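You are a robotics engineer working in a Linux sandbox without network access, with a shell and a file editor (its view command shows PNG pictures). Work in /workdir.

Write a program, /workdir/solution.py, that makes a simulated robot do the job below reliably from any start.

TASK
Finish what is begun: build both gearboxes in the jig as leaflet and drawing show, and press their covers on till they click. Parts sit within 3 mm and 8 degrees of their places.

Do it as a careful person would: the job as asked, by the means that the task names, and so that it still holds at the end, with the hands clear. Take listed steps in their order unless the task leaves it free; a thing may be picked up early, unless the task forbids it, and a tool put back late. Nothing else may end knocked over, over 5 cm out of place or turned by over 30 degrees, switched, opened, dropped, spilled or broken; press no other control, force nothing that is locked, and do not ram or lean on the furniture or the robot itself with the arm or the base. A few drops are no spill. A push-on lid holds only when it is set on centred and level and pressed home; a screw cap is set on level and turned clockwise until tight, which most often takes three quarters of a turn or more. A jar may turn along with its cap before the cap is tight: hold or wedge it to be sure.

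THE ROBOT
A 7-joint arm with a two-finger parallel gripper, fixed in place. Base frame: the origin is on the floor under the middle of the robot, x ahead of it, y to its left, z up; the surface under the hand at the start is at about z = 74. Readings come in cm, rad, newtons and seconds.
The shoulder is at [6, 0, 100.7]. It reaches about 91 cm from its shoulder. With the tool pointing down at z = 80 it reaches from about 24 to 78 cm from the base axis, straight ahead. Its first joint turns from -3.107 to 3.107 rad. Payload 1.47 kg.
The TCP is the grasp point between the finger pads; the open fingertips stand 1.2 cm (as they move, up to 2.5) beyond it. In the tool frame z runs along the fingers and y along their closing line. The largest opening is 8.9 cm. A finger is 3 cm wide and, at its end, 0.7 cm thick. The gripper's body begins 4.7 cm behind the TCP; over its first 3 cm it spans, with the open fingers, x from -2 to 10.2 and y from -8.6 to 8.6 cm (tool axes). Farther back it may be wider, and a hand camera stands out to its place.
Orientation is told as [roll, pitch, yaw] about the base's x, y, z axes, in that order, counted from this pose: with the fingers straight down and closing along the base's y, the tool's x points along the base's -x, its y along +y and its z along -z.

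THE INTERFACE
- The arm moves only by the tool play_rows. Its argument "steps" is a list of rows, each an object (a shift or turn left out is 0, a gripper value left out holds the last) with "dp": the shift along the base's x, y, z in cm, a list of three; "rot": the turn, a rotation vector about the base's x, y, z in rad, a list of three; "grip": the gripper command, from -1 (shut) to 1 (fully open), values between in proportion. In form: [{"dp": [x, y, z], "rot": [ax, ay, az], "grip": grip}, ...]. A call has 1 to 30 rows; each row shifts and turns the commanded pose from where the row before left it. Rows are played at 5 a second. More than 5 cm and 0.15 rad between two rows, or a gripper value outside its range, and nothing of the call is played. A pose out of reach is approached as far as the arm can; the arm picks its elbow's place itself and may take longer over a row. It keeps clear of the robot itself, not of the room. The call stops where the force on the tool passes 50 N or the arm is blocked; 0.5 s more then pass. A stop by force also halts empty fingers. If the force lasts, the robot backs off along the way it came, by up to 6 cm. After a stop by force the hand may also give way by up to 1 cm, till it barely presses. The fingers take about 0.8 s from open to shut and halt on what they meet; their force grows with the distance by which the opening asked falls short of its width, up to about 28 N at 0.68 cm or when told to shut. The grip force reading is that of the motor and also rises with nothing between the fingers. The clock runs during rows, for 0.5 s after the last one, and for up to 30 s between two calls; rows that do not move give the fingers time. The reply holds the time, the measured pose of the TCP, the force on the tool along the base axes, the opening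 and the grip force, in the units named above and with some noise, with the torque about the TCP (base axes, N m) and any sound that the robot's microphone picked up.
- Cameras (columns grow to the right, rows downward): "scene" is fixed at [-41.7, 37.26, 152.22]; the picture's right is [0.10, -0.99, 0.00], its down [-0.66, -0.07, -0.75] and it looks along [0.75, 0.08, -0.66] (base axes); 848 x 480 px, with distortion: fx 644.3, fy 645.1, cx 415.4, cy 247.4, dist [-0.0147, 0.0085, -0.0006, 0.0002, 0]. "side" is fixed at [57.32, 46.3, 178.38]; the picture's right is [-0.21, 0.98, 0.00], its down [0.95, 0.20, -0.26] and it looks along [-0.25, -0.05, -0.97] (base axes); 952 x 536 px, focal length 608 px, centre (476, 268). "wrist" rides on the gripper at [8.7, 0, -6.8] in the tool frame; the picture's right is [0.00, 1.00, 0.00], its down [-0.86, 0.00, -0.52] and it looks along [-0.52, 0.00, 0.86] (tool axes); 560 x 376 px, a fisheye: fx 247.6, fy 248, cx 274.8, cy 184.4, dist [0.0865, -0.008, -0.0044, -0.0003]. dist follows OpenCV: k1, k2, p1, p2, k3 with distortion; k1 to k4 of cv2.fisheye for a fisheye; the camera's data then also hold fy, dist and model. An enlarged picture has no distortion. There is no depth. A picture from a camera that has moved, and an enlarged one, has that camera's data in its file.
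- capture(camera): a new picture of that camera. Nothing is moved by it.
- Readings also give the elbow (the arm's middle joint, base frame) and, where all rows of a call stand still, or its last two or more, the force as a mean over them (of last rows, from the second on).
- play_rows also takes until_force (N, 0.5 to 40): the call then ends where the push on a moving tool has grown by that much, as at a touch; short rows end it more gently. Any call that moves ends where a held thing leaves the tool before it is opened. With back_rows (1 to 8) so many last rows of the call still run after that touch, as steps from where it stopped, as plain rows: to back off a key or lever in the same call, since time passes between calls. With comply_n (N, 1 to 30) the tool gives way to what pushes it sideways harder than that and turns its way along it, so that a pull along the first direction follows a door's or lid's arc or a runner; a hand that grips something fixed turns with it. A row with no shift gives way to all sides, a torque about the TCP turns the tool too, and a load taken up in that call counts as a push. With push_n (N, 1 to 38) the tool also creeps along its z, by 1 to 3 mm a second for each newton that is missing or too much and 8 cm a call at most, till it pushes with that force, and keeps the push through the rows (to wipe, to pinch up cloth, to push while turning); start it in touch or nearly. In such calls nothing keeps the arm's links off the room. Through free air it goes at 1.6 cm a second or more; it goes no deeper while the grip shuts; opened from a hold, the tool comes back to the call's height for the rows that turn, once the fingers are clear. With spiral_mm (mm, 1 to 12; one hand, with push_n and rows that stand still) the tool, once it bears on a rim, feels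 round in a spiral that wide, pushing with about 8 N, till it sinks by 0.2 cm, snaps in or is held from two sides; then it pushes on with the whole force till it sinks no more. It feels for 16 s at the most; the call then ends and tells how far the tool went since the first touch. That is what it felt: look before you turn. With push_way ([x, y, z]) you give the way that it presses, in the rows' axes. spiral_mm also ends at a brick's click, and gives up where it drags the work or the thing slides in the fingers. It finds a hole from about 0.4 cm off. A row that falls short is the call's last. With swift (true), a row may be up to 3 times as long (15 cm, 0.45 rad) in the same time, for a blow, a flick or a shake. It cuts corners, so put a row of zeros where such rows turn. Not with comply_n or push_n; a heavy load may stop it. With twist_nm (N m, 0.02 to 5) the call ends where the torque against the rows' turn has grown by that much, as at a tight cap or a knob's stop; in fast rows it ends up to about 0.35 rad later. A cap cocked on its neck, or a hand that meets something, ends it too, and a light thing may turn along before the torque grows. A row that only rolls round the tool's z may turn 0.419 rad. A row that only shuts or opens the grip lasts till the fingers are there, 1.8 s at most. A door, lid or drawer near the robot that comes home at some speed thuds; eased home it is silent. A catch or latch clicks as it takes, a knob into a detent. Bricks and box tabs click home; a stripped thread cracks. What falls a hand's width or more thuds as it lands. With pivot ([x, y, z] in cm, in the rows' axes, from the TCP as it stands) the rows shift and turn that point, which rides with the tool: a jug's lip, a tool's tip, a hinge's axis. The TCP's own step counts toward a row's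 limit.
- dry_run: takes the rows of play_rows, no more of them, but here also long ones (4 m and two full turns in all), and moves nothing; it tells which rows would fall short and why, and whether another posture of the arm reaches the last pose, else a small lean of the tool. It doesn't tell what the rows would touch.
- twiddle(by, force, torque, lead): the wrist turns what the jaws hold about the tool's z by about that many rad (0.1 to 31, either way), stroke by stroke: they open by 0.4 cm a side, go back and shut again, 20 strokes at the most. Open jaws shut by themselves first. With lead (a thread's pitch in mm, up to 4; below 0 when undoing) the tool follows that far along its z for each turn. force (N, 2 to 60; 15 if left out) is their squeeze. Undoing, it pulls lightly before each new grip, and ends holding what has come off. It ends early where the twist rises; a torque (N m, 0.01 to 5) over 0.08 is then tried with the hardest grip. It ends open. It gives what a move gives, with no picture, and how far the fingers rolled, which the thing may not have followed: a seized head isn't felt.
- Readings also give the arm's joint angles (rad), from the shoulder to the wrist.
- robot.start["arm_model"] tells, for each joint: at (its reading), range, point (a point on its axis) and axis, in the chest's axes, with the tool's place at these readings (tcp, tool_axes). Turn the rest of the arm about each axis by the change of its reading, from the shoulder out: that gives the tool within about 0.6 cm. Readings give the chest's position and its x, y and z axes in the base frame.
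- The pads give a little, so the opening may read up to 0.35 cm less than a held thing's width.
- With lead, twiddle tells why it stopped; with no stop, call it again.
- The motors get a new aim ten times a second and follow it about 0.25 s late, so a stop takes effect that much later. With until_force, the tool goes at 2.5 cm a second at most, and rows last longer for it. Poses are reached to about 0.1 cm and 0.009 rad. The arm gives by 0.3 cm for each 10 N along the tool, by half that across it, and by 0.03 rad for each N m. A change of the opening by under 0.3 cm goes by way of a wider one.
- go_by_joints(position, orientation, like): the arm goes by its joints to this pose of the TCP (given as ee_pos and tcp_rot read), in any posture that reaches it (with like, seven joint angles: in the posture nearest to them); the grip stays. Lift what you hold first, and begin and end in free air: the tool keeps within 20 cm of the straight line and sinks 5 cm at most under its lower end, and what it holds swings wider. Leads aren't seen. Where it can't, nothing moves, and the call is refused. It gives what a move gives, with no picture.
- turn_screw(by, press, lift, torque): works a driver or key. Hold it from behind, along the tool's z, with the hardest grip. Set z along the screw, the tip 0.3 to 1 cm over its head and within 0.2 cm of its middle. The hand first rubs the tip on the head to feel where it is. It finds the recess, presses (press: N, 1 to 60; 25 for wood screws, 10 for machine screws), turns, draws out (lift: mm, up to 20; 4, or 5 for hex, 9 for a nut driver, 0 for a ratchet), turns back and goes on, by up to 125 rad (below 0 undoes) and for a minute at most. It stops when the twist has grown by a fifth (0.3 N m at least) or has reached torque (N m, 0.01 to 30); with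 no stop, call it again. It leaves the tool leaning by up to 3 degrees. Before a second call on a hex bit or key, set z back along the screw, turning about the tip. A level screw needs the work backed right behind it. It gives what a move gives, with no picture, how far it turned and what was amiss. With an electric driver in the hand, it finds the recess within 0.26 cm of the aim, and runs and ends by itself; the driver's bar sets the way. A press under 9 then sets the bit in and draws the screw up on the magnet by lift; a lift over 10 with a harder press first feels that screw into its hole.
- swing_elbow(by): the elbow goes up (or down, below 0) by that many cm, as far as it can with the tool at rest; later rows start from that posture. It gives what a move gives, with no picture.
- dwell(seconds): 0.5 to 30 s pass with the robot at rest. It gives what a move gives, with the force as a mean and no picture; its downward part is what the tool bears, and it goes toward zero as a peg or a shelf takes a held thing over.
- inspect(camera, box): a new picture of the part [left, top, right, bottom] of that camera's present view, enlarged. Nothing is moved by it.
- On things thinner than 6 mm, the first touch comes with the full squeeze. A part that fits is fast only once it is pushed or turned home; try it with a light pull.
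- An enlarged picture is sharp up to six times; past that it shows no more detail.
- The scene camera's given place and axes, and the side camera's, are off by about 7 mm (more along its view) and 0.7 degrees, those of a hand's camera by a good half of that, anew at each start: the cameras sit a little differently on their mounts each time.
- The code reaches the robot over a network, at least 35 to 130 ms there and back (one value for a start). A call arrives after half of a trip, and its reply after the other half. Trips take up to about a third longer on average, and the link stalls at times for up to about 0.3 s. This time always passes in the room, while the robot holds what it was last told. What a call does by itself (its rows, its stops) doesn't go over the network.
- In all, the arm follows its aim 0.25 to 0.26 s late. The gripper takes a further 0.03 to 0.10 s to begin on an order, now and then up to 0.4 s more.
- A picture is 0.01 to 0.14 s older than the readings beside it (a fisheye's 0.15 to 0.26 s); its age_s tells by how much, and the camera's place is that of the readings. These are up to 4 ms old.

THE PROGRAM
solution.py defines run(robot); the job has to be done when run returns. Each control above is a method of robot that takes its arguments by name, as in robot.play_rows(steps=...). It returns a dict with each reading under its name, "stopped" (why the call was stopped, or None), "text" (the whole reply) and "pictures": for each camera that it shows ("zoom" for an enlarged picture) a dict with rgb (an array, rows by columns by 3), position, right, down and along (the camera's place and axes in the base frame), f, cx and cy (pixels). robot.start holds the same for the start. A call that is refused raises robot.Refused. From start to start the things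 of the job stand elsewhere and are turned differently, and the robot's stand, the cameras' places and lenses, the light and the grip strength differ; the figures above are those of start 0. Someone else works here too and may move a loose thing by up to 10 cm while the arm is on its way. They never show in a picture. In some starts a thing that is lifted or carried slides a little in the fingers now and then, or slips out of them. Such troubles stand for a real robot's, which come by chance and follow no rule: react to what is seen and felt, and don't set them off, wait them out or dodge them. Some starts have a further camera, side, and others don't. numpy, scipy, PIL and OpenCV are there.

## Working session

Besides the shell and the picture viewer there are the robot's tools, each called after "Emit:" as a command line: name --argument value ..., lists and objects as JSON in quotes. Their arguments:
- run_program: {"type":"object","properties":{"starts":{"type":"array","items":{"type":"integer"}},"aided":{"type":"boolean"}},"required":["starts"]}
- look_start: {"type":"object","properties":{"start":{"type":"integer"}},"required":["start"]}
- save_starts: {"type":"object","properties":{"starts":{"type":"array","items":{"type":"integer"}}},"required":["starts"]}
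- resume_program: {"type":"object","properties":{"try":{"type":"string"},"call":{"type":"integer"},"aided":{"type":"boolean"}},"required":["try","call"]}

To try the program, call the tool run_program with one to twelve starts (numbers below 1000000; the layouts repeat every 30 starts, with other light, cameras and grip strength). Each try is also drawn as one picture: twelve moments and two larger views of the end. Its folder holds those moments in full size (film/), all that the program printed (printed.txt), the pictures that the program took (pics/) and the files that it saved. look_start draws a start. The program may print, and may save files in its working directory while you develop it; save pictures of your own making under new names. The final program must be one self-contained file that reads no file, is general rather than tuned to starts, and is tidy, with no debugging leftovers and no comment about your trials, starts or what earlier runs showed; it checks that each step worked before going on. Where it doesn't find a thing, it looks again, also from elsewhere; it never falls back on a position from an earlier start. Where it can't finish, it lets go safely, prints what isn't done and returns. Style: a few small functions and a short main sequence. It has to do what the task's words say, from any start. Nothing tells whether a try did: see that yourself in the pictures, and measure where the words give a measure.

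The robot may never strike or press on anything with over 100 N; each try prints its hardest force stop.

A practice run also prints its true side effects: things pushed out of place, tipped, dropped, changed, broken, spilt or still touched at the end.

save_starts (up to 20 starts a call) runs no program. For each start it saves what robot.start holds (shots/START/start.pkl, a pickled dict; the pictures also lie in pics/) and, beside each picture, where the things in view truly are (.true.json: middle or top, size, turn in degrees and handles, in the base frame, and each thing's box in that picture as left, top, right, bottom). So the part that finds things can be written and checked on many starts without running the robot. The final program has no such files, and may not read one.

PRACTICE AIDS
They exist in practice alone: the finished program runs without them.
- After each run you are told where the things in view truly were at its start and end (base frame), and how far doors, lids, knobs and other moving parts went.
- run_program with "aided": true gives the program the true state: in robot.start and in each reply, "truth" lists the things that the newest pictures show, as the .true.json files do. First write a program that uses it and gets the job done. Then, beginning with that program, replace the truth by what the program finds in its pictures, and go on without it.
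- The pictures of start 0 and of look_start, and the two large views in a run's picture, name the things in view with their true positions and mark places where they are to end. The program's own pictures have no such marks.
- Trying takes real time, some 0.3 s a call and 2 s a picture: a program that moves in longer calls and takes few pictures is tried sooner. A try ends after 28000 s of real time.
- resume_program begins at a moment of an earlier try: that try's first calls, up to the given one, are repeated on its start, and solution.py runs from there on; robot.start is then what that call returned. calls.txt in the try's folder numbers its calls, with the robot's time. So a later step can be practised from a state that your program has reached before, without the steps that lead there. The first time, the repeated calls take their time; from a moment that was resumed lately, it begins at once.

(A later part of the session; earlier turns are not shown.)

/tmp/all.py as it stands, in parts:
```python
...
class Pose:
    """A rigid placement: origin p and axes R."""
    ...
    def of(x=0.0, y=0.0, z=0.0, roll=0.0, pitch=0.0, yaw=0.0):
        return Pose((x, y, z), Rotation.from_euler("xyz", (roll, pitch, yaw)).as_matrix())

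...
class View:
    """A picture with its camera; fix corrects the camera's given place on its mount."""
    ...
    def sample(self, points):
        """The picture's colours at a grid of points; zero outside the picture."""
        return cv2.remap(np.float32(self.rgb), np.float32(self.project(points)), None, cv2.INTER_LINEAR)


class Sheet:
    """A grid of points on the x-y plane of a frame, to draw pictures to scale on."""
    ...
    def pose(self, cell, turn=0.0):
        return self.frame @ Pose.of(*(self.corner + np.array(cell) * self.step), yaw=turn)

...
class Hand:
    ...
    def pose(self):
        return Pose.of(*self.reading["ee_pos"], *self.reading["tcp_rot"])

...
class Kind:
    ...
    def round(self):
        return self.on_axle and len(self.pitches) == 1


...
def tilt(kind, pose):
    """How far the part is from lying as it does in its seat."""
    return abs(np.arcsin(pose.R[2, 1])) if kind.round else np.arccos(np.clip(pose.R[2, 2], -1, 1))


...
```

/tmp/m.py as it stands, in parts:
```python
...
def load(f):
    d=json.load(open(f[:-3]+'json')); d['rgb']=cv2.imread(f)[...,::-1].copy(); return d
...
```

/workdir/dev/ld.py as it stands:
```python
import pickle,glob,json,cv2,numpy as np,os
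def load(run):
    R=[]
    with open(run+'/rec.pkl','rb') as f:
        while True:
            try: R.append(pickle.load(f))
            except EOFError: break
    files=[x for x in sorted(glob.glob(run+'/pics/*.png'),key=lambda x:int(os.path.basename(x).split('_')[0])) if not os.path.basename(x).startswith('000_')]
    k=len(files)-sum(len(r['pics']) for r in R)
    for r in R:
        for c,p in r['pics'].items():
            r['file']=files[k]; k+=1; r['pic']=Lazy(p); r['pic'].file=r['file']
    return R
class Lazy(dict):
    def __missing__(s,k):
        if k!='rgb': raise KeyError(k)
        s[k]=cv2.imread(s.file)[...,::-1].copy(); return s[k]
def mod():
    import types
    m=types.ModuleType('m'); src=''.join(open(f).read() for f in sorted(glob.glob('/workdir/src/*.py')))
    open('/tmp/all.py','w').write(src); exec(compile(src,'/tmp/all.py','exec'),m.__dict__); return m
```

```bash
cd /workdir && cat src/50_plan.py src/60_job.py
```

```text
# ---------------------------------------------------------------- choosing how to grip

APPROACH_GAP, RELEASE_GAP, SQUEEZE = 1.0, 0.6, 0.5
RELEASE_Z = TABLE_Z + JIG_TOP + 0.12
PITCHES = np.radians(range(-55, 56, 5))


@dataclass
class Move:
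    """Where the fingertips take a part and let it go, how wide it is there, and where it is to end."""
    pick: Pose
    release: Pose
    width: float
    goal: Pose
    rough: bool = False    # the part may turn in the fingers as they shut


def tool_at(tips, width):
    return tips.backed(tip_depth(max(width, 1.6)))


def room(bench, tips, width, gap, heights):
    """How far the hand is above things with its tips there; very negative if it can't get there."""
    if not in_reach(tool_at(tips, width)):
        return -np.inf
    return bench.headroom(tips(hand_points(width + gap, width)), heights)


def direct_move(bench, part, seat, tips, width):
    """The move straight to the seat with the fingertips at this point of the part, if there is room for it."""
    def twist(hold):
        return sum(abs(wrist_yaw(end @ hold) - wrist_yaw(bench.tray)) for end in (part.pose, seat))

    heights = bench.relief(part)
    for hold in sorted((Pose(tips), Pose(tips) @ FLIP), key=twist):
        pick, release = part.pose @ hold, seat @ hold
        release = release.at_height(max(release.p[2], RELEASE_Z))
        if (room(bench, pick, width, APPROACH_GAP, heights) > 0.05
                and room(bench, release, width, RELEASE_GAP, bench.ground) > 0.05):
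            return Move(pick, release, width, seat)
    return None


def seating_move(bench, part, seat):
    """The move to the seat in the part's usual grip, if it lies level."""
    kind = part.kind
    return direct_move(bench, part, seat, kind.tips, kind.width) if tilt(kind, part.pose) < 0.1 else None


def squaring_move(bench, part, seat):
    """The move that takes a wheel off the edges of its notches, by the top of its disc, and sets it square in."""
    disc, lying = part.kind.shape.pieces[0], seat.inverse() @ part.pose
    middle, on_both_ends = disc.mean(0), tilt(part.kind, lying) < 0.07
    x = lying(middle if on_both_ends else (0, -np.sign(lying.R[2, 1]), 0))[0]
    part.pose = seat @ Pose((x, lying(middle)[1] - middle[1], 0.2 if on_both_ends else 0.08))
    goal = seat.at_height(part.pose.p[2] + 0.15)
    moves = (direct_move(bench, part, goal, (x, middle[1], 0.36), np.ptp(disc[:, 1])) for x in (1.25, 1.45))
    return next(filter(None, moves), None)


def pinches(part, cloud, axes, pitches, rough):
    """The cost, the tips' pose and the width of each way to pinch the part along one of these axes."""
    stride = max(0.2, part.kind.shape.radius / 10)
    for axis, pitch in itertools.product(axes, np.radians(pitches)):
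        ahead = np.cross(axis, UP) / np.hypot(*axis[:2])
        frame = Pose(part.pose.p, np.c_[ahead, axis, np.cross(ahead, axis)]) @ Pose.of(pitch=pitch)
        x, y, z = (frame.inverse() @ part.pose)(cloud).T
        shifts, tips = np.arange(x.min() - 1.2, x.max() + 1.2, stride), np.arange(z.min(), z.max(), 0.1)
        for shift, tip in itertools.product(shifts, tips):
            inside = np.minimum(1.5 - np.abs(x - shift), z - tip)
            if inside.max() <= 0.15:
                continue
            low, high = y[inside > -0.1].min(), y[inside > -0.1].max()
            depth = min(inside[y < low + 0.02].max(), inside[y > high - 0.02].max()) + rough * inside.max() / 2
            if depth > 0.15 - 0.1 * rough and high - low < 7:
                thin = high - low < 0.6 and not rough
                cost = 3 * max(0, 0.5 - depth) + 0.3 * abs(pitch) + 0.1 * abs(shift) + 0.4 * thin
                yield cost, frame @ Pose((shift, (low + high) / 2, tip)), high - low


def clear_place(bench, part, heights):
    """The nearest place on the bare table, in easy reach, with room all round the part."""
    space = ndimage.distance_transform_edt(bench.on_table & (heights <= TABLE_Z)) * bench.plan.step
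    points = bench.plan.points
    span = np.linalg.norm(points - SHOULDER, axis=2)
    costs = (np.linalg.norm(points - part.pose.p, axis=2) + 10 * np.maximum(0, part.kind.shape.radius + 4 - space)
             + 99 * ((span < 45) | (span > 65) | (bench.tray.inverse()(points)[..., 1] > CORRIDOR_Y)))
    return points.reshape(-1, 3)[costs.argmin()]


def fork_set_downs(bench, cloud, hold, width, heights, forks, pitch):
    """The drop and the tips' pose for each way to set the held wheel or pawl into a fork, at this pitch of the hand."""
    axis = (Pose.of(pitch=pitch) @ hold).R[:, 1]
    for fork in forks if abs(axis[2]) < 0.12 else []:
        turned = Pose.of(pitch=pitch, yaw=fork.yaw - np.arctan2(-axis[0], axis[1]))
        tips = turned.shifted(fork.p - turned(hold.p))
        foot = (tips @ hold)(cloud)[:, 2].min() - TABLE_Z - TRAY_TOP
        drop = max(0.05, -foot, 0.1 - room(bench, tips, width, RELEASE_GAP, heights))
        if drop < 0.3:
            yield drop, tips.shifted(drop * UP)


def table_set_downs(bench, part, cloud, hold, width, heights, place, pitch):
    """The same for setting the held part down at the place."""
    for yaw in ((part.pose @ hold.inverse()).yaw, bearing(Pose(place)) - np.pi):
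        turned = Pose.of(pitch=pitch, yaw=yaw)
        tips = turned.shifted(place - turned(hold.p) * (1, 1, 0) - ((turned @ hold)(cloud)[:, 2].min() - 0.05) * UP)
        drop = max(0, 0.1 - room(bench, tips, width, RELEASE_GAP, heights))
        if drop < 0.6:
            yield drop, tips.shifted(drop * UP)


def set_downs(bench, part, cloud, hold, width, heights, place, forks, budget):
    """The cost and the tips' pose for setting the held part down as level as can be: in a fork, and at the place."""
    ends = {pitch: Pose(R=Pose.of(pitch=pitch).R @ hold.R) for pitch in PITCHES}
    costs = sorted((tilt(part.kind, end) - 0.3 * end(cloud)[:, 2].min() + 0.15 * abs(pitch), pitch)
                   for pitch, end in ends.items())
    table_costs = [(2 * (cost + part.kind.on_axle), pitch) for cost, pitch in costs]
    in_fork = ((cost + drop, tips) for cost, pitch in costs if cost < budget
               for drop, tips in fork_set_downs(bench, cloud, hold, width, heights, forks, pitch))
    on_table = ((cost + drop, tips) for cost, pitch in table_costs if cost < budget
                for drop, tips in table_set_downs(bench, part, cloud, hold, width, heights, place, pitch))
    return [*itertools.islice(in_fork, 1), *itertools.islice(on_table, 1)]


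def staging_move(bench, part, attempt):
    """The best move that brings an awkward part to where, and nearer to how, its usual grip needs it.

    With each attempt the choice is left more to chance, so that a grip that fails isn't tried for ever.
    """
    shape, heights, chance = part.kind.shape, bench.relief(part), np.random.default_rng(attempt).random
    cloud = np.vstack([filled(piece, shape.radius / 12) for piece in shape.pieces])
    place, best = clear_place(bench, part, heights), (np.inf, None)
    forks = [fork @ flip for fork in sorted(bench.forks, key=lambda fork: np.linalg.norm(fork.p - part.pose.p))
             if part.kind.on_axle and heights[bench.plan.index(fork.p)] < fork.p[2] for flip in (Pose(), FLIP)]
    own_axes = [axis for axis in (*part.pose.R.T, *-part.pose.R.T) if abs(axis[2]) < 0.3]
    any_axes = [(bench.tray @ way).R[:, 1] for way in turns(step=15)]
    for rough, axes, pitches, homes in ((False, own_axes, (0, -15, 15, -30, 30, -45, 45, -55, 55), forks[:4]),
                                        (True, any_axes, (0, -25, 25), [])):
        ways = [(cost + 0.1 * attempt * chance(), *rest) for cost, *rest in pinches(part, cloud, axes, pitches, rough)]
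        for cost, pick, width in sorted(ways, key=lambda way: way[0]):
            if cost < best[0] and room(bench, pick, width, APPROACH_GAP, heights) > 0.05:
                hold = pick.inverse() @ part.pose
                for extra, release in set_downs(bench, part, cloud, hold, width, heights, place, homes, best[0] - cost):
                    if cost + extra < best[0]:
                        best = (cost + extra, Move(pick, release, width, release @ hold, rough))
        if best[1]:
            return best[1]
    return None


# ---------------------------------------------------------------- the job

def holds(hand, move):
    return max(0.1, 0 if move.rough else move.width - 0.35) < hand.width < move.width + 0.3


def withdraw(hand, opening):
    """Opens, and draws the fingers straight out."""
    hand.open_to(opening)
    hand.go(hand.aim.backed(1.5), step=0.6)


def put_down(hand):
    """Lowers what the hand holds straight down, till it touches."""
    hand.feel_to(hand.aim.at_height(TABLE_Z + 2.7), 4)


def pick(bench, move, height):
    """Grips the part; gives the tool's pose for letting it go, or None if the fingers didn't close on it."""
    hand, grasp = bench.hand, tool_at(move.pick, move.width)
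    hand.opening = move.width + APPROACH_GAP
    if bench.travel(grasp.backed(2.2), height) and hand.go(grasp.backed(2.2)) and hand.settle(grasp, (0.1, 0.06, 0.05)):
        miss = (grasp.inverse() @ hand.pose).p
        hand.open_to(0.0 if move.rough else max(0.0, move.width - SQUEEZE), rows=5)
        if holds(hand, move):
            return tool_at(move.release, move.width) @ Pose.of(x=miss[0])
    withdraw(hand, move.width + APPROACH_GAP)
    return None


def lower(hand, release, height=0):
    """Comes straight down to this height over the release pose; tells whether nothing was in the way."""
    return (hand.settle(release.shifted(0.8 * UP), (0.04, 0.04, 0.06))
            and hand.feel_to(release.shifted(height * UP), 5, step=0.15))


def lay_motor(hand, release, ahead):
    """Lowers the motor behind its seat, and pushes it up to the walls in front of it."""
    if any(lower(hand, release.shifted(start * ahead)) for start in (-0.16, -0.3)):
        hand.go(release.shifted(0.35 * ahead), step=0.1, until_force=4)


def lay_in(hand, kind, move, release):
    """Brings the held part down to its seat.

    A cover is let go just above it: if it were still held as it comes into line, it would jerk the housing.
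    """
    ahead = move.goal.R[:, 0]
    if kind is MOTOR:
        lay_motor(hand, release, ahead)
    elif kind is COVER:
        lower(hand, release.shifted(-0.06 * ahead), 0.45)
    elif hand.settle(release, (0.025, 0.03, 0.05)) and kind.on_axle and move.width == kind.width:
        hand.open_to(move.width + RELEASE_GAP)
        hand.open_to(move.width - 0.2)    # shutting once more centres an axle that has come down on a wall


def carry(bench, part, move, to_seat):
    """Makes the move, and notes where to look for the part next."""
    hand, height = bench.hand, CRUISE_Z + (0 if to_seat else part.kind.shape.radius / 2)
    release = pick(bench, move, height)
    if release is None:
        return
    arrived = (hand.go(hand.aim.shifted(1.2 * UP), step=0.5, until_force=15) and bench.travel(release, height)
               and hand.go(release.shifted(1.2 * UP)))
    if holds(hand, move) and arrived:
        if to_seat:
            lay_in(hand, part.kind, move, release)
        else:
            lower(hand, release)
        part.pose = move.goal
    elif holds(hand, move):
        put_down(hand)
        part.pose, part.lost = hand.pose, True
    withdraw(hand, move.width + RELEASE_GAP)


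def fingertips_on(bench, frame):
    """The tool's pose with its fingertips at the frame, the handier way round."""
    tools = [(frame @ flip).backed(tip_depth(bench.hand.opening)) for flip in (Pose(), FLIP)]
    return min(tools, key=lambda tool: abs(wrist_yaw(tool) - bench.hand.yaw) + 9 * (not in_reach(tool)))


def top_of(bench, kind, n):
    """Where the fingertips, set for it, come to rest over a seated part: on the motor, or else on the walls."""
    x, z, bench.hand.opening = {MOTOR: (0, 0.6, 0.4), RACK: (0.8, 0, 0.4)}.get(kind, (1, 0, 1.55))
    return bench.housings[n] @ Pose.of(kind.seat[0] + x, 0, JIG_TOP + z)


def feels_down(bench, kind, n):
    """Whether the fingertips come down as far as they do over a seated part."""
    hand, tool = bench.hand, fingertips_on(bench, top_of(bench, kind, n))
    if bench.travel(tool) and hand.feel_to(tool.shifted(0.3 * UP), 5):
        hand.go(tool.shifted(-0.15 * UP), step=0.15)
    height = hand.pose.p[2] - tool.p[2]
    hand.go(tool.shifted(2 * UP))
    return height < 0.09


def rub_in(bench, part, n):
    """Rubs a part that has caught on an edge toward its seat: a rack sideways, all else lengthways."""
    hand, top = bench.hand, top_of(bench, part.kind, n)
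    lying = bench.seat(part.kind, n).inverse() @ part.pose
    if part.kind is RACK:
        stroke, ways = (0, 0.5 if lying.R[2, 1] < -0.7 else -0.5), (1, -1)
    elif part.kind is MOTOR:
        stroke, ways = (np.copysign(0.5, lying.p[0] + 0.07), 0), (1, -1)
    else:
        stroke, ways = (np.copysign(0.5, lying.p[0]), 0), (1, -1, 1)
    path = [fingertips_on(bench, top @ Pose.of(*np.multiply(stroke, way), 0.08)) for way in ways]
    if bench.travel(path[0]) and hand.settle(path[0].shifted(0.6 * UP), 0.05):
        hand.go(*path, step=0.1)
    hand.go(hand.aim.shifted(1.5 * UP))


def slide_rack_in(bench, n, beyond):
    """Pushes the rack's end with the side of the shut fingers, to this far beyond its seat or till they meet the jig.

    Tells whether the rack went in.
    """
    hand, seat = bench.hand, bench.seat(RACK, n)
    hand.opening, out = 0.1, seat.R[:, 0]
    home = fingertips_on(bench, seat @ Pose.of(RACK.shape.corners[:, 0].max() + FINGER_WIDTH / 2, 0.35, -0.2))
    for run_up in (2.1, 3.6):
        start = home.shifted(run_up * out)
        if bench.travel(start) and hand.go(start.shifted(1.2 * UP)) and hand.feel_to(start, 4):
            if hand.go(home.shifted(0.4 * out), step=0.25, until_force=4):
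                hand.go(home.shifted(-beyond * out), step=0.1, until_force=4)
            short = (hand.pose.p - home.p) @ out
            hand.go(hand.aim.shifted(0.6 * out))
            if short < 0.35:
                return not bench.shows_rack_astray(n)
    return False


def press_home(bench, cover, n, heard):
    """Presses on the cover with the fingertips; tells whether it has clicked and lies at its height."""
    hand, seat = bench.hand, bench.seat(COVER, n)
    hand.opening = 0.8
    for x, force in ((-0.5, 12), (-3.5, 20), (3.5, 20), (-0.5, 30)):
        top = fingertips_on(bench, seat @ Pose.of(x, 0, 0.5))
        bench.travel(top, top.p[2] + 1.5)
        hand.go(top.shifted(0.9 * UP))
        hand.feel_to(top.shifted(-1.5 * UP), force, step=0.12)
        gap = hand.pose.p[2] - top.p[2]
        hand.go(top.shifted(1.5 * UP))
        if abs(gap) < 0.15 and hand.heard_click(heard):
            return True
        if abs(gap) > 0.25:
            break
    cover.pose, cover.lost = seat.shifted(gap * UP), gap < -0.25
    return False


def is_within(part, seat, shifts, turn):
    """Whether the part is within these shifts of its seat and within this turn; a motor's roll is left to the touch."""
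    miss = (seat.inverse() @ part.pose).minus(Pose())
    angle = np.arccos(min(1, part.pose.R[:, 0] @ seat.R[:, 0])) if part.kind is MOTOR else np.linalg.norm(miss[3:])
    return not part.lost and (np.abs(miss[:3]) < shifts).all() and angle < turn


def is_over_seat(bench, part, n):
    return is_within(part, bench.seat(part.kind, n), (1.3, 0.5, 0.7), 0.6)


def sits(bench, part, n):
    """Whether the part has been felt and seen in its seat; otherwise it is found where it lies."""
    placed = is_over_seat(bench, part, n)
    down = placed and feels_down(bench, part.kind, n)
    part.askew = placed and not down and part.kind is RACK
    bench.find(part)
    return down and is_within(part, bench.seat(part.kind, n), (0.35, 0.35, 0.5), 0.45)


def bring(bench, part, n, attempt):
    """Carries the part to its seat, or, if it lies awkwardly or has to come out again, to a better place."""
    move = None if is_over_seat(bench, part, n) else seating_move(bench, part, bench.seat(part.kind, n))
    aside = None if move else staging_move(bench, part, attempt)
    if move or aside:
        carry(bench, part, move or aside, to_seat=bool(move))


def install(bench, part, n):
    """Brings the part to its seat in housing n, and makes sure that it sits there."""
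    kind, mends = part.kind, 0
    for attempt in range(ATTEMPTS):
        if sits(bench, part, n):
            return
        if is_over_seat(bench, part, n) and mends < 4:
            mends += 1
            move = squaring_move(bench, part, bench.seat(kind, n)) if kind.round else None
            if move:
                carry(bench, part, move, to_seat=True)
            else:
                rub_in(bench, part, n)
        else:
            mends = 0
            bring(bench, part, n, attempt)
    raise Trouble(f"a {kind.name} couldn't be brought to its seat")


def recheck(bench, n):
    """Brings the rack of housing n in if it stands out, feels over all that is inside, and mends what has come up."""
    rack = bench.part(RACK, n)
    if rack.lost:
        install(bench, rack, n)
    if bench.seat(RACK, n).inverse()(rack.pose.p)[0] > 0.1:
        slide_rack_in(bench, n, 0)
    for kind in sorted(LEAFLET_ORDER[:-1], key=lambda kind: -kind.seat[0]):
        if not feels_down(bench, kind, n):
            install(bench, bench.part(kind, n), n)
    bench.housings[n], _ = bench.find_housing(bench.housings[n])


def close(bench, cover, n):
    """Lays the cover on housing n and presses it home, each time sliding in the rack, which that may jolt out.

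    If the rack doesn't slide in or the cover doesn't click, the cover is taken off, and put on anew.
    """
    rack, heard, checked = bench.part(RACK, n), len(bench.hand.sounds), False
    for attempt in range(ATTEMPTS):
        if is_over_seat(bench, cover, n):
            checked, rack.lost = False, not slide_rack_in(bench, n, POCKET_PLAY)
            if (bench.hand.heard_click(heard) or not rack.lost) and press_home(bench, cover, n, heard):
                if slide_rack_in(bench, n, POCKET_PLAY):
                    return
                raise Trouble("a rack stands out from under its cover, and doesn't slide in")
        if not is_over_seat(bench, cover, n):
            if not checked:
                recheck(bench, n)
            checked = True
            bench.find(cover)
        bring(bench, cover, n, attempt)
    raise Trouble("a cover didn't click on")


def clear_away(hand):
    """Sets down what the hand may still hold, and lifts the hand clear of the work."""
    hand.take_stock()
    if hand.reading["grip_force"] > 5 and hand.width > 0.1:
        put_down(hand)
        withdraw(hand, hand.width + RELEASE_GAP)
    hand.go(hand.aim.at_height(max(hand.aim.p[2], TABLE_Z + 18)))


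def run(robot):
    hand = Hand(robot)
    hand.opening = 3.0
    steps = [(kind, n) for kind in LEAFLET_ORDER for n in range(len(POCKETS))]
    try:
        bench = Bench(hand)
        while steps:
            kind, n = steps[0]
            (close if kind is COVER else install)(bench, bench.part(kind, n), n)
            steps.pop(0)
        print("Both gearboxes are built, and their covers have clicked on.")
    except (Trouble, robot.Refused) as trouble:
        print(f"Stopped, as {trouble}. Not done:", ", ".join(f"{kind.name} {n + 1}" for kind, n in steps))
    clear_away(hand)
```

```bash
cd /workdir && cat src/30_fit.py; cat dev/t_slit.py; cat dev/mk.sh; cat dev/hooks.py; cat dev/exp_racks.py; cat dev/ed.py
```

```text
# ---------------------------------------------------------------- matching shapes to pictures

FLAT, FREE = [0, 1, 5], [0, 1, 2, 3, 4, 5]
FLIP = Pose.of(yaw=np.pi)


class Sight:
    """A view drawn on a sheet, read as how well each cell matches a colour: -1 to 1, or 0 if it can't tell."""

    def __init__(self, view, sheet, table_colour):
        self.eye, self.sheet, self.maps = view.camera.p, sheet, {}
        rgb = view.sample(sheet.points)
        self.tones = np.log(rgb / table_colour * TABLE_TINT + 0.03) @ TONE_AXES
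        rays = (sheet.points - self.eye) @ view.camera.R
        above_fingers = rays[..., 1] < 0.07 * rays[..., 2]
        self.seen = above_fingers & ndimage.binary_erosion(rgb.any(2))
        self.free = self.seen.copy()

    def __getitem__(self, colour):
        if colour not in self.maps:
            low, high = np.array(COLOURS[colour], np.float32).T
            margin = (np.minimum(self.tones - low, high - self.tones) / COLOUR_BLUR).min(2)
            self.maps[colour] = np.clip(margin, -np.float32(self.seen), np.float32(self.free))
        return self.maps[colour]

    def draw(self, shape, pose, border=0):
        """A window on the sheet and, in it, the number (from 1) of the piece that each cell shows."""
        rays = pose(shape.corners) - self.eye
        cells = self.sheet.cells(self.eye + rays * (self.sheet.frame.p[2] - self.eye[2]) / rays[:, 2:])
        size = np.array(self.seen.shape[::-1])
        low = np.clip(cells.min(0) - border, 0, size - 1).astype(int)
        high = np.clip(cells.max(0) + border + 2, low + 1, size).astype(int)
        labels = np.zeros((high - low)[::-1], np.uint8)
        pieces = np.split(((cells - low) * 16).astype(np.int32), shape.splits)
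        for piece in np.argsort(-np.linalg.norm(pose(shape.middles) - self.eye, axis=1)):
            cv2.fillConvexPoly(labels, cv2.convexHull(pieces[piece]), int(piece) + 1, cv2.LINE_8, 4)
        return np.s_[low[1]:high[1], low[0]:high[0]], labels

    def account_for(self, shape, pose):
        """Keeps the cells that show this thing from speaking for another."""
        window, labels = self.draw(shape, pose, 4)
        for piece, colour in enumerate(shape.colours, 1):
            shown = ndimage.binary_dilation(labels == piece, iterations=3) & (self[colour][window] > -0.9)
            self.free[window][shown] = False
        self.maps = {}

    def match(self, shape, pose):
        """The summed match of the cells that the shape covers at this pose."""
        window, labels = self.draw(shape, pose)
        scale = (self.eye[2] - pose.p[2]) / (self.eye[2] - self.sheet.frame.p[2])
        return scale ** 2 * sum(self[colour][window][labels == piece].sum()
                                for piece, colour in enumerate(shape.colours, 1))

    def scan(self, shape, turn, alone=False):
        """The best match of the shape with this turn anywhere on the sheet, and its pose there.

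        If the shape is to lie alone, all that is round it and isn't known counts against it.
        """
        pose = self.sheet.frame @ turn
        (rows, columns), labels = self.draw(shape, pose, 8)
        colours = np.array(["", *shape.colours])[labels]
        layers = [(self[colour], colours == colour) for colour in set(shape.colours)]
        if alone:
            layers.append((np.minimum(self["table"], 0) * self.free, rim_of(labels)))
        answer = sum(cv2.filter2D(values, -1, np.float32(mask), borderType=cv2.BORDER_CONSTANT)
                     for values, mask in layers)
        _, best, _, cell = cv2.minMaxLoc(answer)
        middle = [(span.start + span.stop) // 2 for span in (columns, rows)]
        return best, pose.shifted(self.sheet.pose(cell).p - self.sheet.pose(middle).p)


def rim_of(labels):
    return ndimage.binary_dilation(labels, iterations=7) & ~ndimage.binary_dilation(labels, iterations=3)


def match(sights, shape, pose):
    return sum(sight.match(shape, pose) for sight in sights)


def likeness(sights, shape, pose):
    """About 1 if the colours are right all over the shape and stop at its outline."""
    sums = np.zeros(4)
    for sight in sights:
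        window, labels = sight.draw(shape, pose, 8)
        rim = rim_of(labels)
        sums += (sight.match(shape, pose), sight.seen[window][labels > 0].sum(),
                 sight[shape.colours[0]][window][rim].sum(), sight.seen[window][rim].sum())
    return min(sums[0] / (sums[1] + 100), 0.3 - sums[2] / (sums[3] + 100))


def fit(sights, shape, pose, freedoms, reach, trials):
    """The match and the pose nearby at which the shape matches the sights best."""
    scale = np.eye(6)[freedoms] * np.r_[1, 1, 1, [1 / shape.radius] * 3]

    def misfit(x):
        trial = pose.nudged(x @ scale)
        return -match(sights, shape, trial) if -0.5 < trial.p[2] - TABLE_Z < 4.5 else 1e9

    simplex = np.vstack([np.zeros(len(scale)), reach * np.eye(len(scale))])
    result = minimize(misfit, simplex[0], method="Nelder-Mead",
                      options=dict(initial_simplex=simplex, maxfev=trials, xatol=0.004, fatol=np.inf))
    return -result.fun, pose.nudged(result.x @ scale)


def best_fit(sights, shape, guesses, freedoms):
    """Fits ever fewer of the guesses ever more finely."""
    fits = [(match(sights, shape, pose), pose) for pose in guesses]
    for keep, reach, trials in ((len(freedoms) ** 2, 0.3, 15), (3, -0.2, 30), (1, 0.1, 40), (1, -0.05, 40)):
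        fits = sorted(fits, key=lambda pair: -pair[0])[:keep]
        fits = [fit(sights, shape, pose, freedoms, reach, trials * len(freedoms)) for _, pose in fits]
    return fits[0][1]


def turns(rolls=(0,), pitches=(0,), step=20):
    """All the ways to lie with these rolls and pitches (in degrees)."""
    return [Pose.of(roll=roll, yaw=yaw) @ Pose.of(pitch=pitch)
            for roll, pitch, yaw in np.radians(box(rolls, pitches, range(0, 360, step)))]


def spot(sights, shape, ways, height):
    """Where, in views from afar, the shape most likely is; None if nothing is like it."""
    best, pose = max((sight.scan(shape, way.shifted((height - sight.sheet.frame.p[2]) * UP), alone=True)
                      for sight in sights for way in ways), key=lambda pair: pair[0])
    return best_fit(sights, shape, [pose, pose @ FLIP], FLAT) if best > 10 else None


def account_for(sights, shape, pose):
    for sight in sights:
        sight.account_for(shape, pose)


def shift_to_edges(views, strips, edges, shifts):
    """Of the shifts along the strips, the one that lays these edges on the sharpest steps in the pictures."""
    contrast = 0
    for view, strip in itertools.product(views, strips):
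        shade = view.sample(strip.points).mean(2)
        slope = np.abs(ndimage.gaussian_filter(np.log(shade + 8), (6, 2), order=(0, 1)))
        slope = (np.sqrt(slope) * (ndimage.minimum_filter(shade, 25) > 0)).mean(0)
        places = strip.corner[0] + strip.step * np.arange(len(slope))
        contrast += np.interp(np.add.outer(shifts, np.ravel(edges)), places, slope).sum(1)
    return shifts[contrast.argmax()]


def by_edges(views, housing):
    """The housing's pose, shifted to where the pictures show the edges of its walls and notches."""
    across = Sheet(housing @ Pose.of(-0.3, 0, JIG_TOP, yaw=np.pi / 2), (3.2, 4.4), 0.01)
    y = shift_to_edges(views, [across], np.outer((1, -1), (0.8, 1.15, 1.3)), np.arange(-0.12, 0.12, 0.005))
    walls = [Sheet(housing @ Pose.of(0, y + side, JIG_TOP), (5, 0.24), 0.01) for side in (-0.97, 0.97)]
    notches = np.add.outer([kind.seat[0] for kind in LEAFLET_ORDER if kind.on_axle], (-NOTCH / 2, NOTCH / 2))
    return housing @ Pose.of(shift_to_edges(views, walls, notches, np.arange(-0.15, 0.33, 0.005)), y)
import sys; sys.path.insert(0,'/workdir/dev')
from st import *
from scipy import ndimage
m=mod(); ims=[]; D=[]
for run in sys.argv[1:]:
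    R=load(run)
    for s in states(run):
        if s['kind']!='examine': continue
        b=bench(m,run,s); part=b.parts[s['part']]
        if part.kind is not m.MOTOR: continue
        g=m.Pose(*s['guess']); V,T=views(m,R,s); k=part.kind; reach=k.shape.radius+1.7
        inj=bool((np.abs(b.jig.inverse()(g.p)[:2])<(7,4.4)).all())
        sheet=m.Sheet(m.Pose(g.p,b.tray.R),(2*reach,2*reach),.03)
        S=[b.read(v,sheet,b.others(part)) for v in V]; p=b.measure(S,part,g,inj)
        if p is None: continue
        if not inj: p=b.at_rest(S,k,p)
        t=near(T,'motor',p.p); face=m.Sheet(p@m.Pose.of(z=.77),(3.4,2.2),.02)
        im=np.vstack([v.sample(face.points).astype(np.uint8)[...,::-1] for v in V]).copy()
        cv2.putText(im,'%s %d t%s'%(run[-2:],s['n'],t.get('tilt')),(3,14),0,.45,(0,0,255)); ims.append(im)
        D.append((run,s['n'],t.get('tilt'),inj,(p.p,p.R),[(dict(v.picture,rgb=v.rgb)) for v in V],s['fix']))
pickle.dump(D,open('/tmp/slit.pkl','wb')); ims=ims[:40]
while len(ims)%10: ims.append(ims[0]*0)
cv2.imwrite('v/a.jpg',np.vstack([np.hstack(ims[i:i+10]) for i in range(0,len(ims),10)]),[1,88]); print(len(D))
cd /workdir; cat src/*.py dev/rec.py dev/hooks.py "$@" > solution.py; python3 -c "import solution"


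import time as _time
np.set_printoptions(precision=2, suppress=True, linewidth=200)
_NAME = {'motor': 'can motor', 'rack': 'slide rack', 'cover': 'housing cover'}
_R = [None]
def L(*a): _R[0].log(*a)
def _truth(name, p):
    T = [t for t in getattr(_R[0], 'lastpic', {}).get('truth', []) if t['name'] == _NAME.get(name, name)] if 'lastpic' in _R[0].__dict__ else []
    return min(T, key=lambda t: np.linalg.norm(np.array(t['centre']) - p)) if T else None
def _wrap(owner, name, after=None, before=None):
    f = owner[name] if isinstance(owner, dict) else getattr(owner, name)
    def g(*a, **k):
        if before: before(*a, **k)
        t = _time.process_time(); r = f(*a, **k)
        if after: after(r, _time.process_time() - t, *a, **k)
        return r
    owner.__setitem__(name, g) if isinstance(owner, dict) else setattr(owner, name, g)
def _pp(b, p): return f"{b.jig.inverse()(p.p)} y{np.degrees(wrapped(p.yaw - b.jig.yaw)):.0f}"
def _state(b):
    import pickle
    P = lambda p: (p.p, p.R)
    d = dict(slots=getattr(b, 'slots', None), fix=P(b.hand.fix), tray=P(b.tray), jig=P(b.jig), housings=[P(h) for h in getattr(b, 'housings', [])], parts=[(p.kind.name, P(p.pose), p.lost) for p in b.parts], colour=b.table_colour, n=_R[0].n)
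    return d
def _dump(kind, b, **k):
    import pickle
    with open('states.pkl', 'ab') as f: pickle.dump(dict(kind=kind, **_state(b), **k), f)
def _a_meas(r, t, b, sights, part, guess, in_jig):
    if r is None: L('  measure', part.kind.name, 'NONE', f'{t:.0f}s'); return
    tr = _truth(part.kind.name, r.p)
    L('  measure', part.kind.name, _pp(b, r), f'tilt {np.degrees(tilt(part.kind, r)):.0f} like {likeness(sights, part.kind.shape, r):.2f} {t:.0f}s',
      *([f"err {np.linalg.norm(r.p - tr['centre']):.1f} z{tr['centre'][2] - 74:.1f} t{tr['tilt']}"] if tr else []))
def _b_exam(b, part, guess):
    _R[0].tag = 'examine ' + part.kind.name; _dump('examine', b, part=b.parts.index(part), guess=(guess.p, guess.R))
    if part.lost: L('  EXAMINE lost', part.kind.name, _pp(b, guess))
def _a_house(r, t, b, views, guesses):
    tr = _truth('housing half', guesses[0].p)
    if r is None: L('  HOUSING none'); return
    L('  housing', _pp(b, r), f'{np.degrees(wrapped(r.yaw - b.tray.yaw)):.1f}', *([f"err {((r.p - tr['centre']) @ r.R)[:2]}"] if tr else []))
def _b_sweep(b, xs, y): _R[0].tag = 'sweep'; L('SWEEP' if b.parts else 'sweep', np.round(list(xs)), round(y))
def _a_list(r, t, b, sights):
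    import pickle
    pickle.dump((b.ground, b.on_table), open('ground.pkl', 'wb')) if False else np.savez_compressed('ground.npz', ground=b.ground, on_table=b.on_table)
    L('parts', f'{t:.0f}s', ' | '.join(f"{p.kind.name[:4]} {'LOST' if p.lost else np.round(b.jig.inverse()(p.pose.p)[:2], 1)}" for p in b.parts))
def _att(p): return np.degrees(Rotation.from_matrix(p.R).as_euler('xyz')).round()
def _b_carry(b, part, move, to_seat):
    _R[0].tag = 'carry'; _dump('carry', b, part=b.parts.index(part))
    if not to_seat: L('STAGE', part.kind.name, 'ROUGH' * move.rough, f'w {move.width:.2f} pick', _pp(b, move.pick), _att(move.pick)[:2], 'release', _pp(b, move.release), _att(move.release)[:2], f'tilt {np.degrees(tilt(part.kind, move.goal)):.0f}')
def _a_carry(r, t, b, part, move, to_seat):
    if part.pose is not move.goal: L('  DROPPED', part.kind.name, _pp(b, part.pose))
def _a_pick(r, t, b, move, height):
    if r is None: L('  PICK FAILED', b.hand.width, move.width)
def _a_within(r, t, part, seat, shifts, turn):
    m = part.pose.minus(seat)
    if np.linalg.norm(m[:3]) < 1.8 and np.size(shifts) > 1 and shifts[0] < 1: L('  near' if r else '  NOT NEAR', part.kind.name, m[:3] @ seat.R, np.degrees(m[3:] @ seat.R).round())
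def _a_stage(r, t, b, part, chance):
    if r is None: L('NO MOVE', part.kind.name)
    if t > 10: L('  staging took', round(t))
_wrap(Bench, 'measure', _a_meas); _wrap(Bench, 'examine', before=_b_exam); _wrap(Bench, 'fit_housing', _a_house)
_wrap(Bench, 'sweep', before=_b_sweep); _wrap(Bench, 'list_parts', _a_list)
_wrap(Bench, 'find_housing', before=lambda b, p: (setattr(_R[0], 'tag', 'housing'), _dump('housing', b, pocket=(p.p, p.R))))
_wrap(Hand, 'unwind', lambda r, t, h: L('  unwind', h.reading['joint angles']))
_wrap(Hand, 'settle', lambda r, t, h, g, *a: None if r else L('  SETTLE failed', h.pose.minus(g)))
_G = globals()
_wrap(_G, 'carry', _a_carry, _b_carry); _wrap(_G, 'pick', _a_pick); _wrap(_G, 'is_within', _a_within); _wrap(_G, 'staging_move', _a_stage)
_wrap(_G, 'install', before=lambda b, part, n: L('install', part.kind.name, n))
_wrap(_G, 'close', before=lambda b, part, n: L('install', part.kind.name, n))
_wrap(_G, 'press_home', lambda r, t, b, c, n, h: L('  pressed' if r else '  PRESS FAILED', b.hand.sounds[h:]))
_run = run
def run(robot):
    _R[0] = Recorder(robot); _R[0].tag = 'cal'
    try: _run(_R[0])
    finally: L('end', round(_time.process_time()))
_wrap(_G, 'rub_in', None, lambda b, part, n: (L('  RUB'), _dump('rub', b)))
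_wrap(_G, 'feels_down', lambda r, t, b, k, n: L('  felt' if r else '  FELT HIGH', k.name, round(_R[0].before['ee_pos'][2] - 78.49, 2)))
_wrap(_G, 'squaring_move', lambda r, t, *a: L('  SQUARE', bool(r)))
_SEAT = {'can motor': -3.85, 'crown wheel': -1.73, 'step wheel': -.76, 'stop pawl': .23, 'cam wheel': 1.25, 'slide rack': 4.31, 'housing cover': 0}
def _offs(b, n, names):
    T = {}
    for cam in ('wrist', 'scene'):
        for t in b.hand.robot.capture(camera=cam).get('truth', []):
            p = Pose(b.jig.p, b.tray.R).inverse()(t['centre'])
            if abs(p[0]) < 9 and abs(p[1] - Pose(b.jig.p, b.tray.R).inverse()(b.housings[n].p)[1]) < 1.2: T[t['name']] = (p, t)
    if 'housing half' not in T: return ''
    h, H = T['housing half']
    return f'h{h[0]:.2f} ' + ' '.join(f"{k.split()[k[:3] in ('can', 'sli', 'hou')][:3]}({T[k][0][0] - h[0] - _SEAT[k]:.2f},{T[k][0][1] - h[1]:.2f},z{T[k][0][2]:.1f},{(T[k][1].get('yaw', 0) - H.get('yaw', 0) + 90) % 180 - 90:.0f}d)" for k in names if k in T)
def _b_slide(b, n, beyond): _R[0].slide = _offs(b, n, ['slide rack', 'housing cover'])
_wrap(_G, 'slide_rack_in', lambda r, t, b, n, beyond: L('  SLID' if r else '  SLIDE FAILED', n, beyond, _R[0].slide, '=>', _offs(b, n, ['slide rack'])), _b_slide)
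_astray = Bench.shows_rack_astray
def _astray2(b, n):
    global match
    m0, got = match, []
    def m1(sights, shape, pose):
        got[:] = [m0(sights, s, pose) / max(1, sum((q.draw(s, pose)[1] > 0).sum() for q in sights)) for s in RACK_ASTRAY]; return m0(sights, shape, pose)
    match = m1; _R[0].tag = 'astray'; _dump('astray', b, h=n)
    try: r = _astray(b, n)
    finally: match = m0
    L('  ASTRAY' if r else '  rack seen', n, np.round(got, 2), _offs(b, n, ['slide rack'])); return r
Bench.shows_rack_astray = _astray2

# only racks and covers; rack 0 is laid out of place once
_OUT = {0: None}
_in = install
def install(b, part, n):
    if part.kind is not RACK: return
    if n in _OUT:
        _OUT.pop(n); out = (2.6, 3.1, 3.7, 6.5)[int(b.table_colour.sum()) % 4]
        b.find(part); seat = b.seat(RACK, n); move = seating_move(b, part, seat @ Pose.of(out))
        if move:
            L('RACK LAID OUT', out); carry(b, part, move, True)
            if part.pose is move.goal: part.pose = seat; return
    _in(b, part, n)
_fd = feels_down
def feels_down(b, kind, n): return _fd(b, kind, n) if kind is RACK else True
def sub(f,a,b):
    f='/workdir/src/'+f; s=open(f).read(); assert s.count(a)==1,(f,s.count(a),a); open(f,'w').write(s.replace(a,b))
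def between(f,a,b,new):
    f='/workdir/src/'+f; s=open(f).read(); i=s.index(a); j=s.index(b,i) if b else len(s); open(f,'w').write(s[:i]+new+s[j:])
```

```bash
cd /workdir && cat dev/st.py && cat > dev/t_slit2.py <<'E'
import sys; sys.path.insert(0,'/workdir/dev')
from st import *
from scipy import ndimage
m=mod()
D=pickle.load(open('/tmp/slit.pkl','rb'))
def slits(view,pose):
    face=m.Sheet(pose@m.Pose.of(-0.4,0,0.77),(1.2,1.4),.02)
    shade=np.log(view.sample(face.points).mean(2)+8)
    shade=ndimage.gaussian_filter(shade,(1.5,5))
    dark=np.minimum(shade[:-12],shade[12:])-shade[6:-6]
    return np.minimum(dark[:-25],dark[25:])[:,15:-15].max()
for run,n,t,inj,(p,R),pics,fix in D:
    V=[m.View(q,m.Pose(*fix)) for q in pics]; P=m.Pose(p,R)
    print(run,n,t,inj,round(np.degrees(m.tilt(m.MOTOR,P))),np.round([slits(v,P) for v in V],2),np.round([slits(v,P@m.Pose.of(0.85)) for v in V],2))
E
python3 dev/t_slit2.py; ls runs 2>/dev/null | tail -3; ls -d */ | head -30
```

```text
import sys; sys.path.insert(0,'/workdir/dev')
from ld import *; from mont import mont; from ov import *
np.set_printoptions(precision=2,suppress=True,linewidth=200)
def states(run):
    S=[]
    with open(run+'/states.pkl','rb') as f:
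        while True:
            try: S.append(pickle.load(f))
            except EOFError: return S
def bench(m,run,s):
    P=lambda a:m.Pose(*a); K={k.name:k for k in m.LEAFLET_ORDER}
    b=m.Bench.__new__(m.Bench); b.tray=P(s['tray']); b.jig=P(s['jig']); b.housings=[P(h) for h in s['housings']]
    b.plan=m.Sheet(b.tray@m.Pose.of(20,-2),(130,60),.1); b.forks=[b.tray@f for f in m.FORKS]; b.table_colour=s['colour']
    b.parts=[m.Part(K[n],P(p),l) for n,p,l in s['parts']]; g=np.load(run+'/ground.npz'); b.ground=g['ground']; b.on_table=g['on_table']; b.fix=P(s['fix']); b.slots=s.get('slots') or [h((6.12,0,0)) for h in b.housings]; return b
def views(m,R,s,k=3):
    P=[r for r in R if 'file' in r and r['n']>s['n']][:k]; return [m.View(r['pic'],m.Pose(*s['fix'])) for r in P],(P[-1]['reply'].get('truth') if P else None)
NAME={'motor':'can motor','rack':'slide rack','cover':'housing cover'}
def near(T,name,p):
    c=[t for t in T if t['name']==NAME.get(name,name)]; return min(c,key=lambda t:np.linalg.norm(np.array(t['centre'])-p)) if c else None
runs/038_start89 64 0 False 0 [0.86 0.68 0.85] [-0.01  0.    0.  ]
runs/038_start89 90 0 False 0 [0.84 0.95 0.72] [ 0. -0. -0.]
runs/038_start89 115 180 False 0 [-0.02  0.    0.  ] [-0.01  0.   -0.  ]
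runs/038_start89 142 180 True 9 [-0.01  0.    0.  ] [-0.01  0.   -0.01]
runs/038_start89 151 0 False 0 [0.95 0.69 0.85] [-0.02 -0.   -0.01]
runs/038_start89 180 0 True 12 [0.85 0.66 0.31] [-0.   -0.   -0.01]
runs/038_start86 66 0 False 0 [0.8 0.5 0.7] [-0.05 -0.01  0.  ]
runs/038_start86 95 0 True 6 [0.62 0.35 0.25] [-0.   -0.01 -0.  ]
runs/038_start86 104 0 False 0 [0.69 0.61 0.56] [-0.  0.  0.]
runs/038_start86 140 0 False 0 [0.5  0.72 0.68] [ 0.   -0.   -0.01]
runs/038_start86 174 0 True 8 [0.59 0.33 0.48] [-0.  0.  0.]
runs/038_start87 66 0 False 0 [0.63 0.53 0.27] [-0.01 -0.    0.  ]
runs/038_start87 105 0 True 8 [0.68 0.33 0.41] [-0.01  0.    0.  ]
runs/038_start87 114 0 False 0 [0.54 0.6  0.59] [ 0.   -0.   -0.01]
runs/038_start87 145 0 True 6 [0.65 0.53 0.27] [-0.01 -0.   -0.01]
runs/038_start88 66 0 False 0 [0.93 0.69 0.65] [ 0.   -0.01 -0.  ]
runs/038_start88 95 0 True 1 [0.65 0.9  0.68] [ 0. -0.  0.]
runs/038_start88 104 0 False 0 [0.88 0.77 0.67] [-0.  0. -0.]
runs/038_start88 135 0 True 8 [0.74 0.8  0.56] [-0.    0.   -0.03]
runs/038_start90 64 0 False 0 [1.1  0.65 0.57] [-0.04 -0.01  0.  ]
runs/038_start90 91 0 True 4 [0.49 0.85 0.54] [-0.   -0.01  0.  ]
runs/038_start90 100 0 False 0 [1.   0.8  0.71] [-0.   -0.01 -0.  ]
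runs/038_start90 128 0 True 8 [0.89 0.75 0.36] [-0.   -0.    0.01]
runs/038_start91 64 0 False 0 [0.87 0.95 0.78] [-0. -0. -0.]
runs/038_start91 92 0 True 2 [0.8  0.55 0.52] [-0.  0.  0.]
runs/038_start91 101 0 False 0 [0.8  0.62 0.7 ] [-0.  0.  0.]
runs/038_start91 124 0 False 0 [0.66 0.75 0.7 ] [ 0. -0. -0.]
runs/038_start91 152 0 True 3 [0.76 0.61 0.69] [-0.    0.   -0.01]
runs/038_start92 64 0 False 0 [1.03 0.64 0.47] [ 0.01 -0.02  0.  ]
runs/038_start92 93 0 True 4 [0.51 0.67 0.35] [ 0.    0.   -0.01]
runs/038_start92 102 0 False 0 [0.69 0.67 0.45] [0.   0.   0.03]
runs/038_start92 137 0 False 0 [0.52 0.87 0.81] [ 0.   -0.01 -0.01]
runs/038_start92 166 0 True 7 [0.56 0.7  0.19] [ 0.   -0.    0.01]
runs/038_start93 69 0 False 0 [0.82 0.67 0.73] [-0.01  0.   -0.  ]
runs/038_start93 99 0 False 0 [0.84 0.94 0.66] [ 0. -0.  0.]
runs/038_start93 132 0 True 8 [0.62 0.54 0.36] [-0.   -0.01  0.  ]
runs/038_start93 141 0 False 0 [0.71 0.71 0.56] [-0.01  0.    0.  ]
runs/038_start93 168 0 False 0 [0.84 0.64 0.57] [-0.   -0.01 -0.  ]
runs/038_start93 201 0 True 8 [0.77 0.48 0.74] [-0.01  0.   -0.01]
039_start109
039_start110
039_start111
dev/
pics/
runs/
shots/
src/
src_bak_0100/
src_bak_0300/
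src_bak_0500/
src_bak_0940/
src_bak_1240/
src_old/
start0/
v/
```

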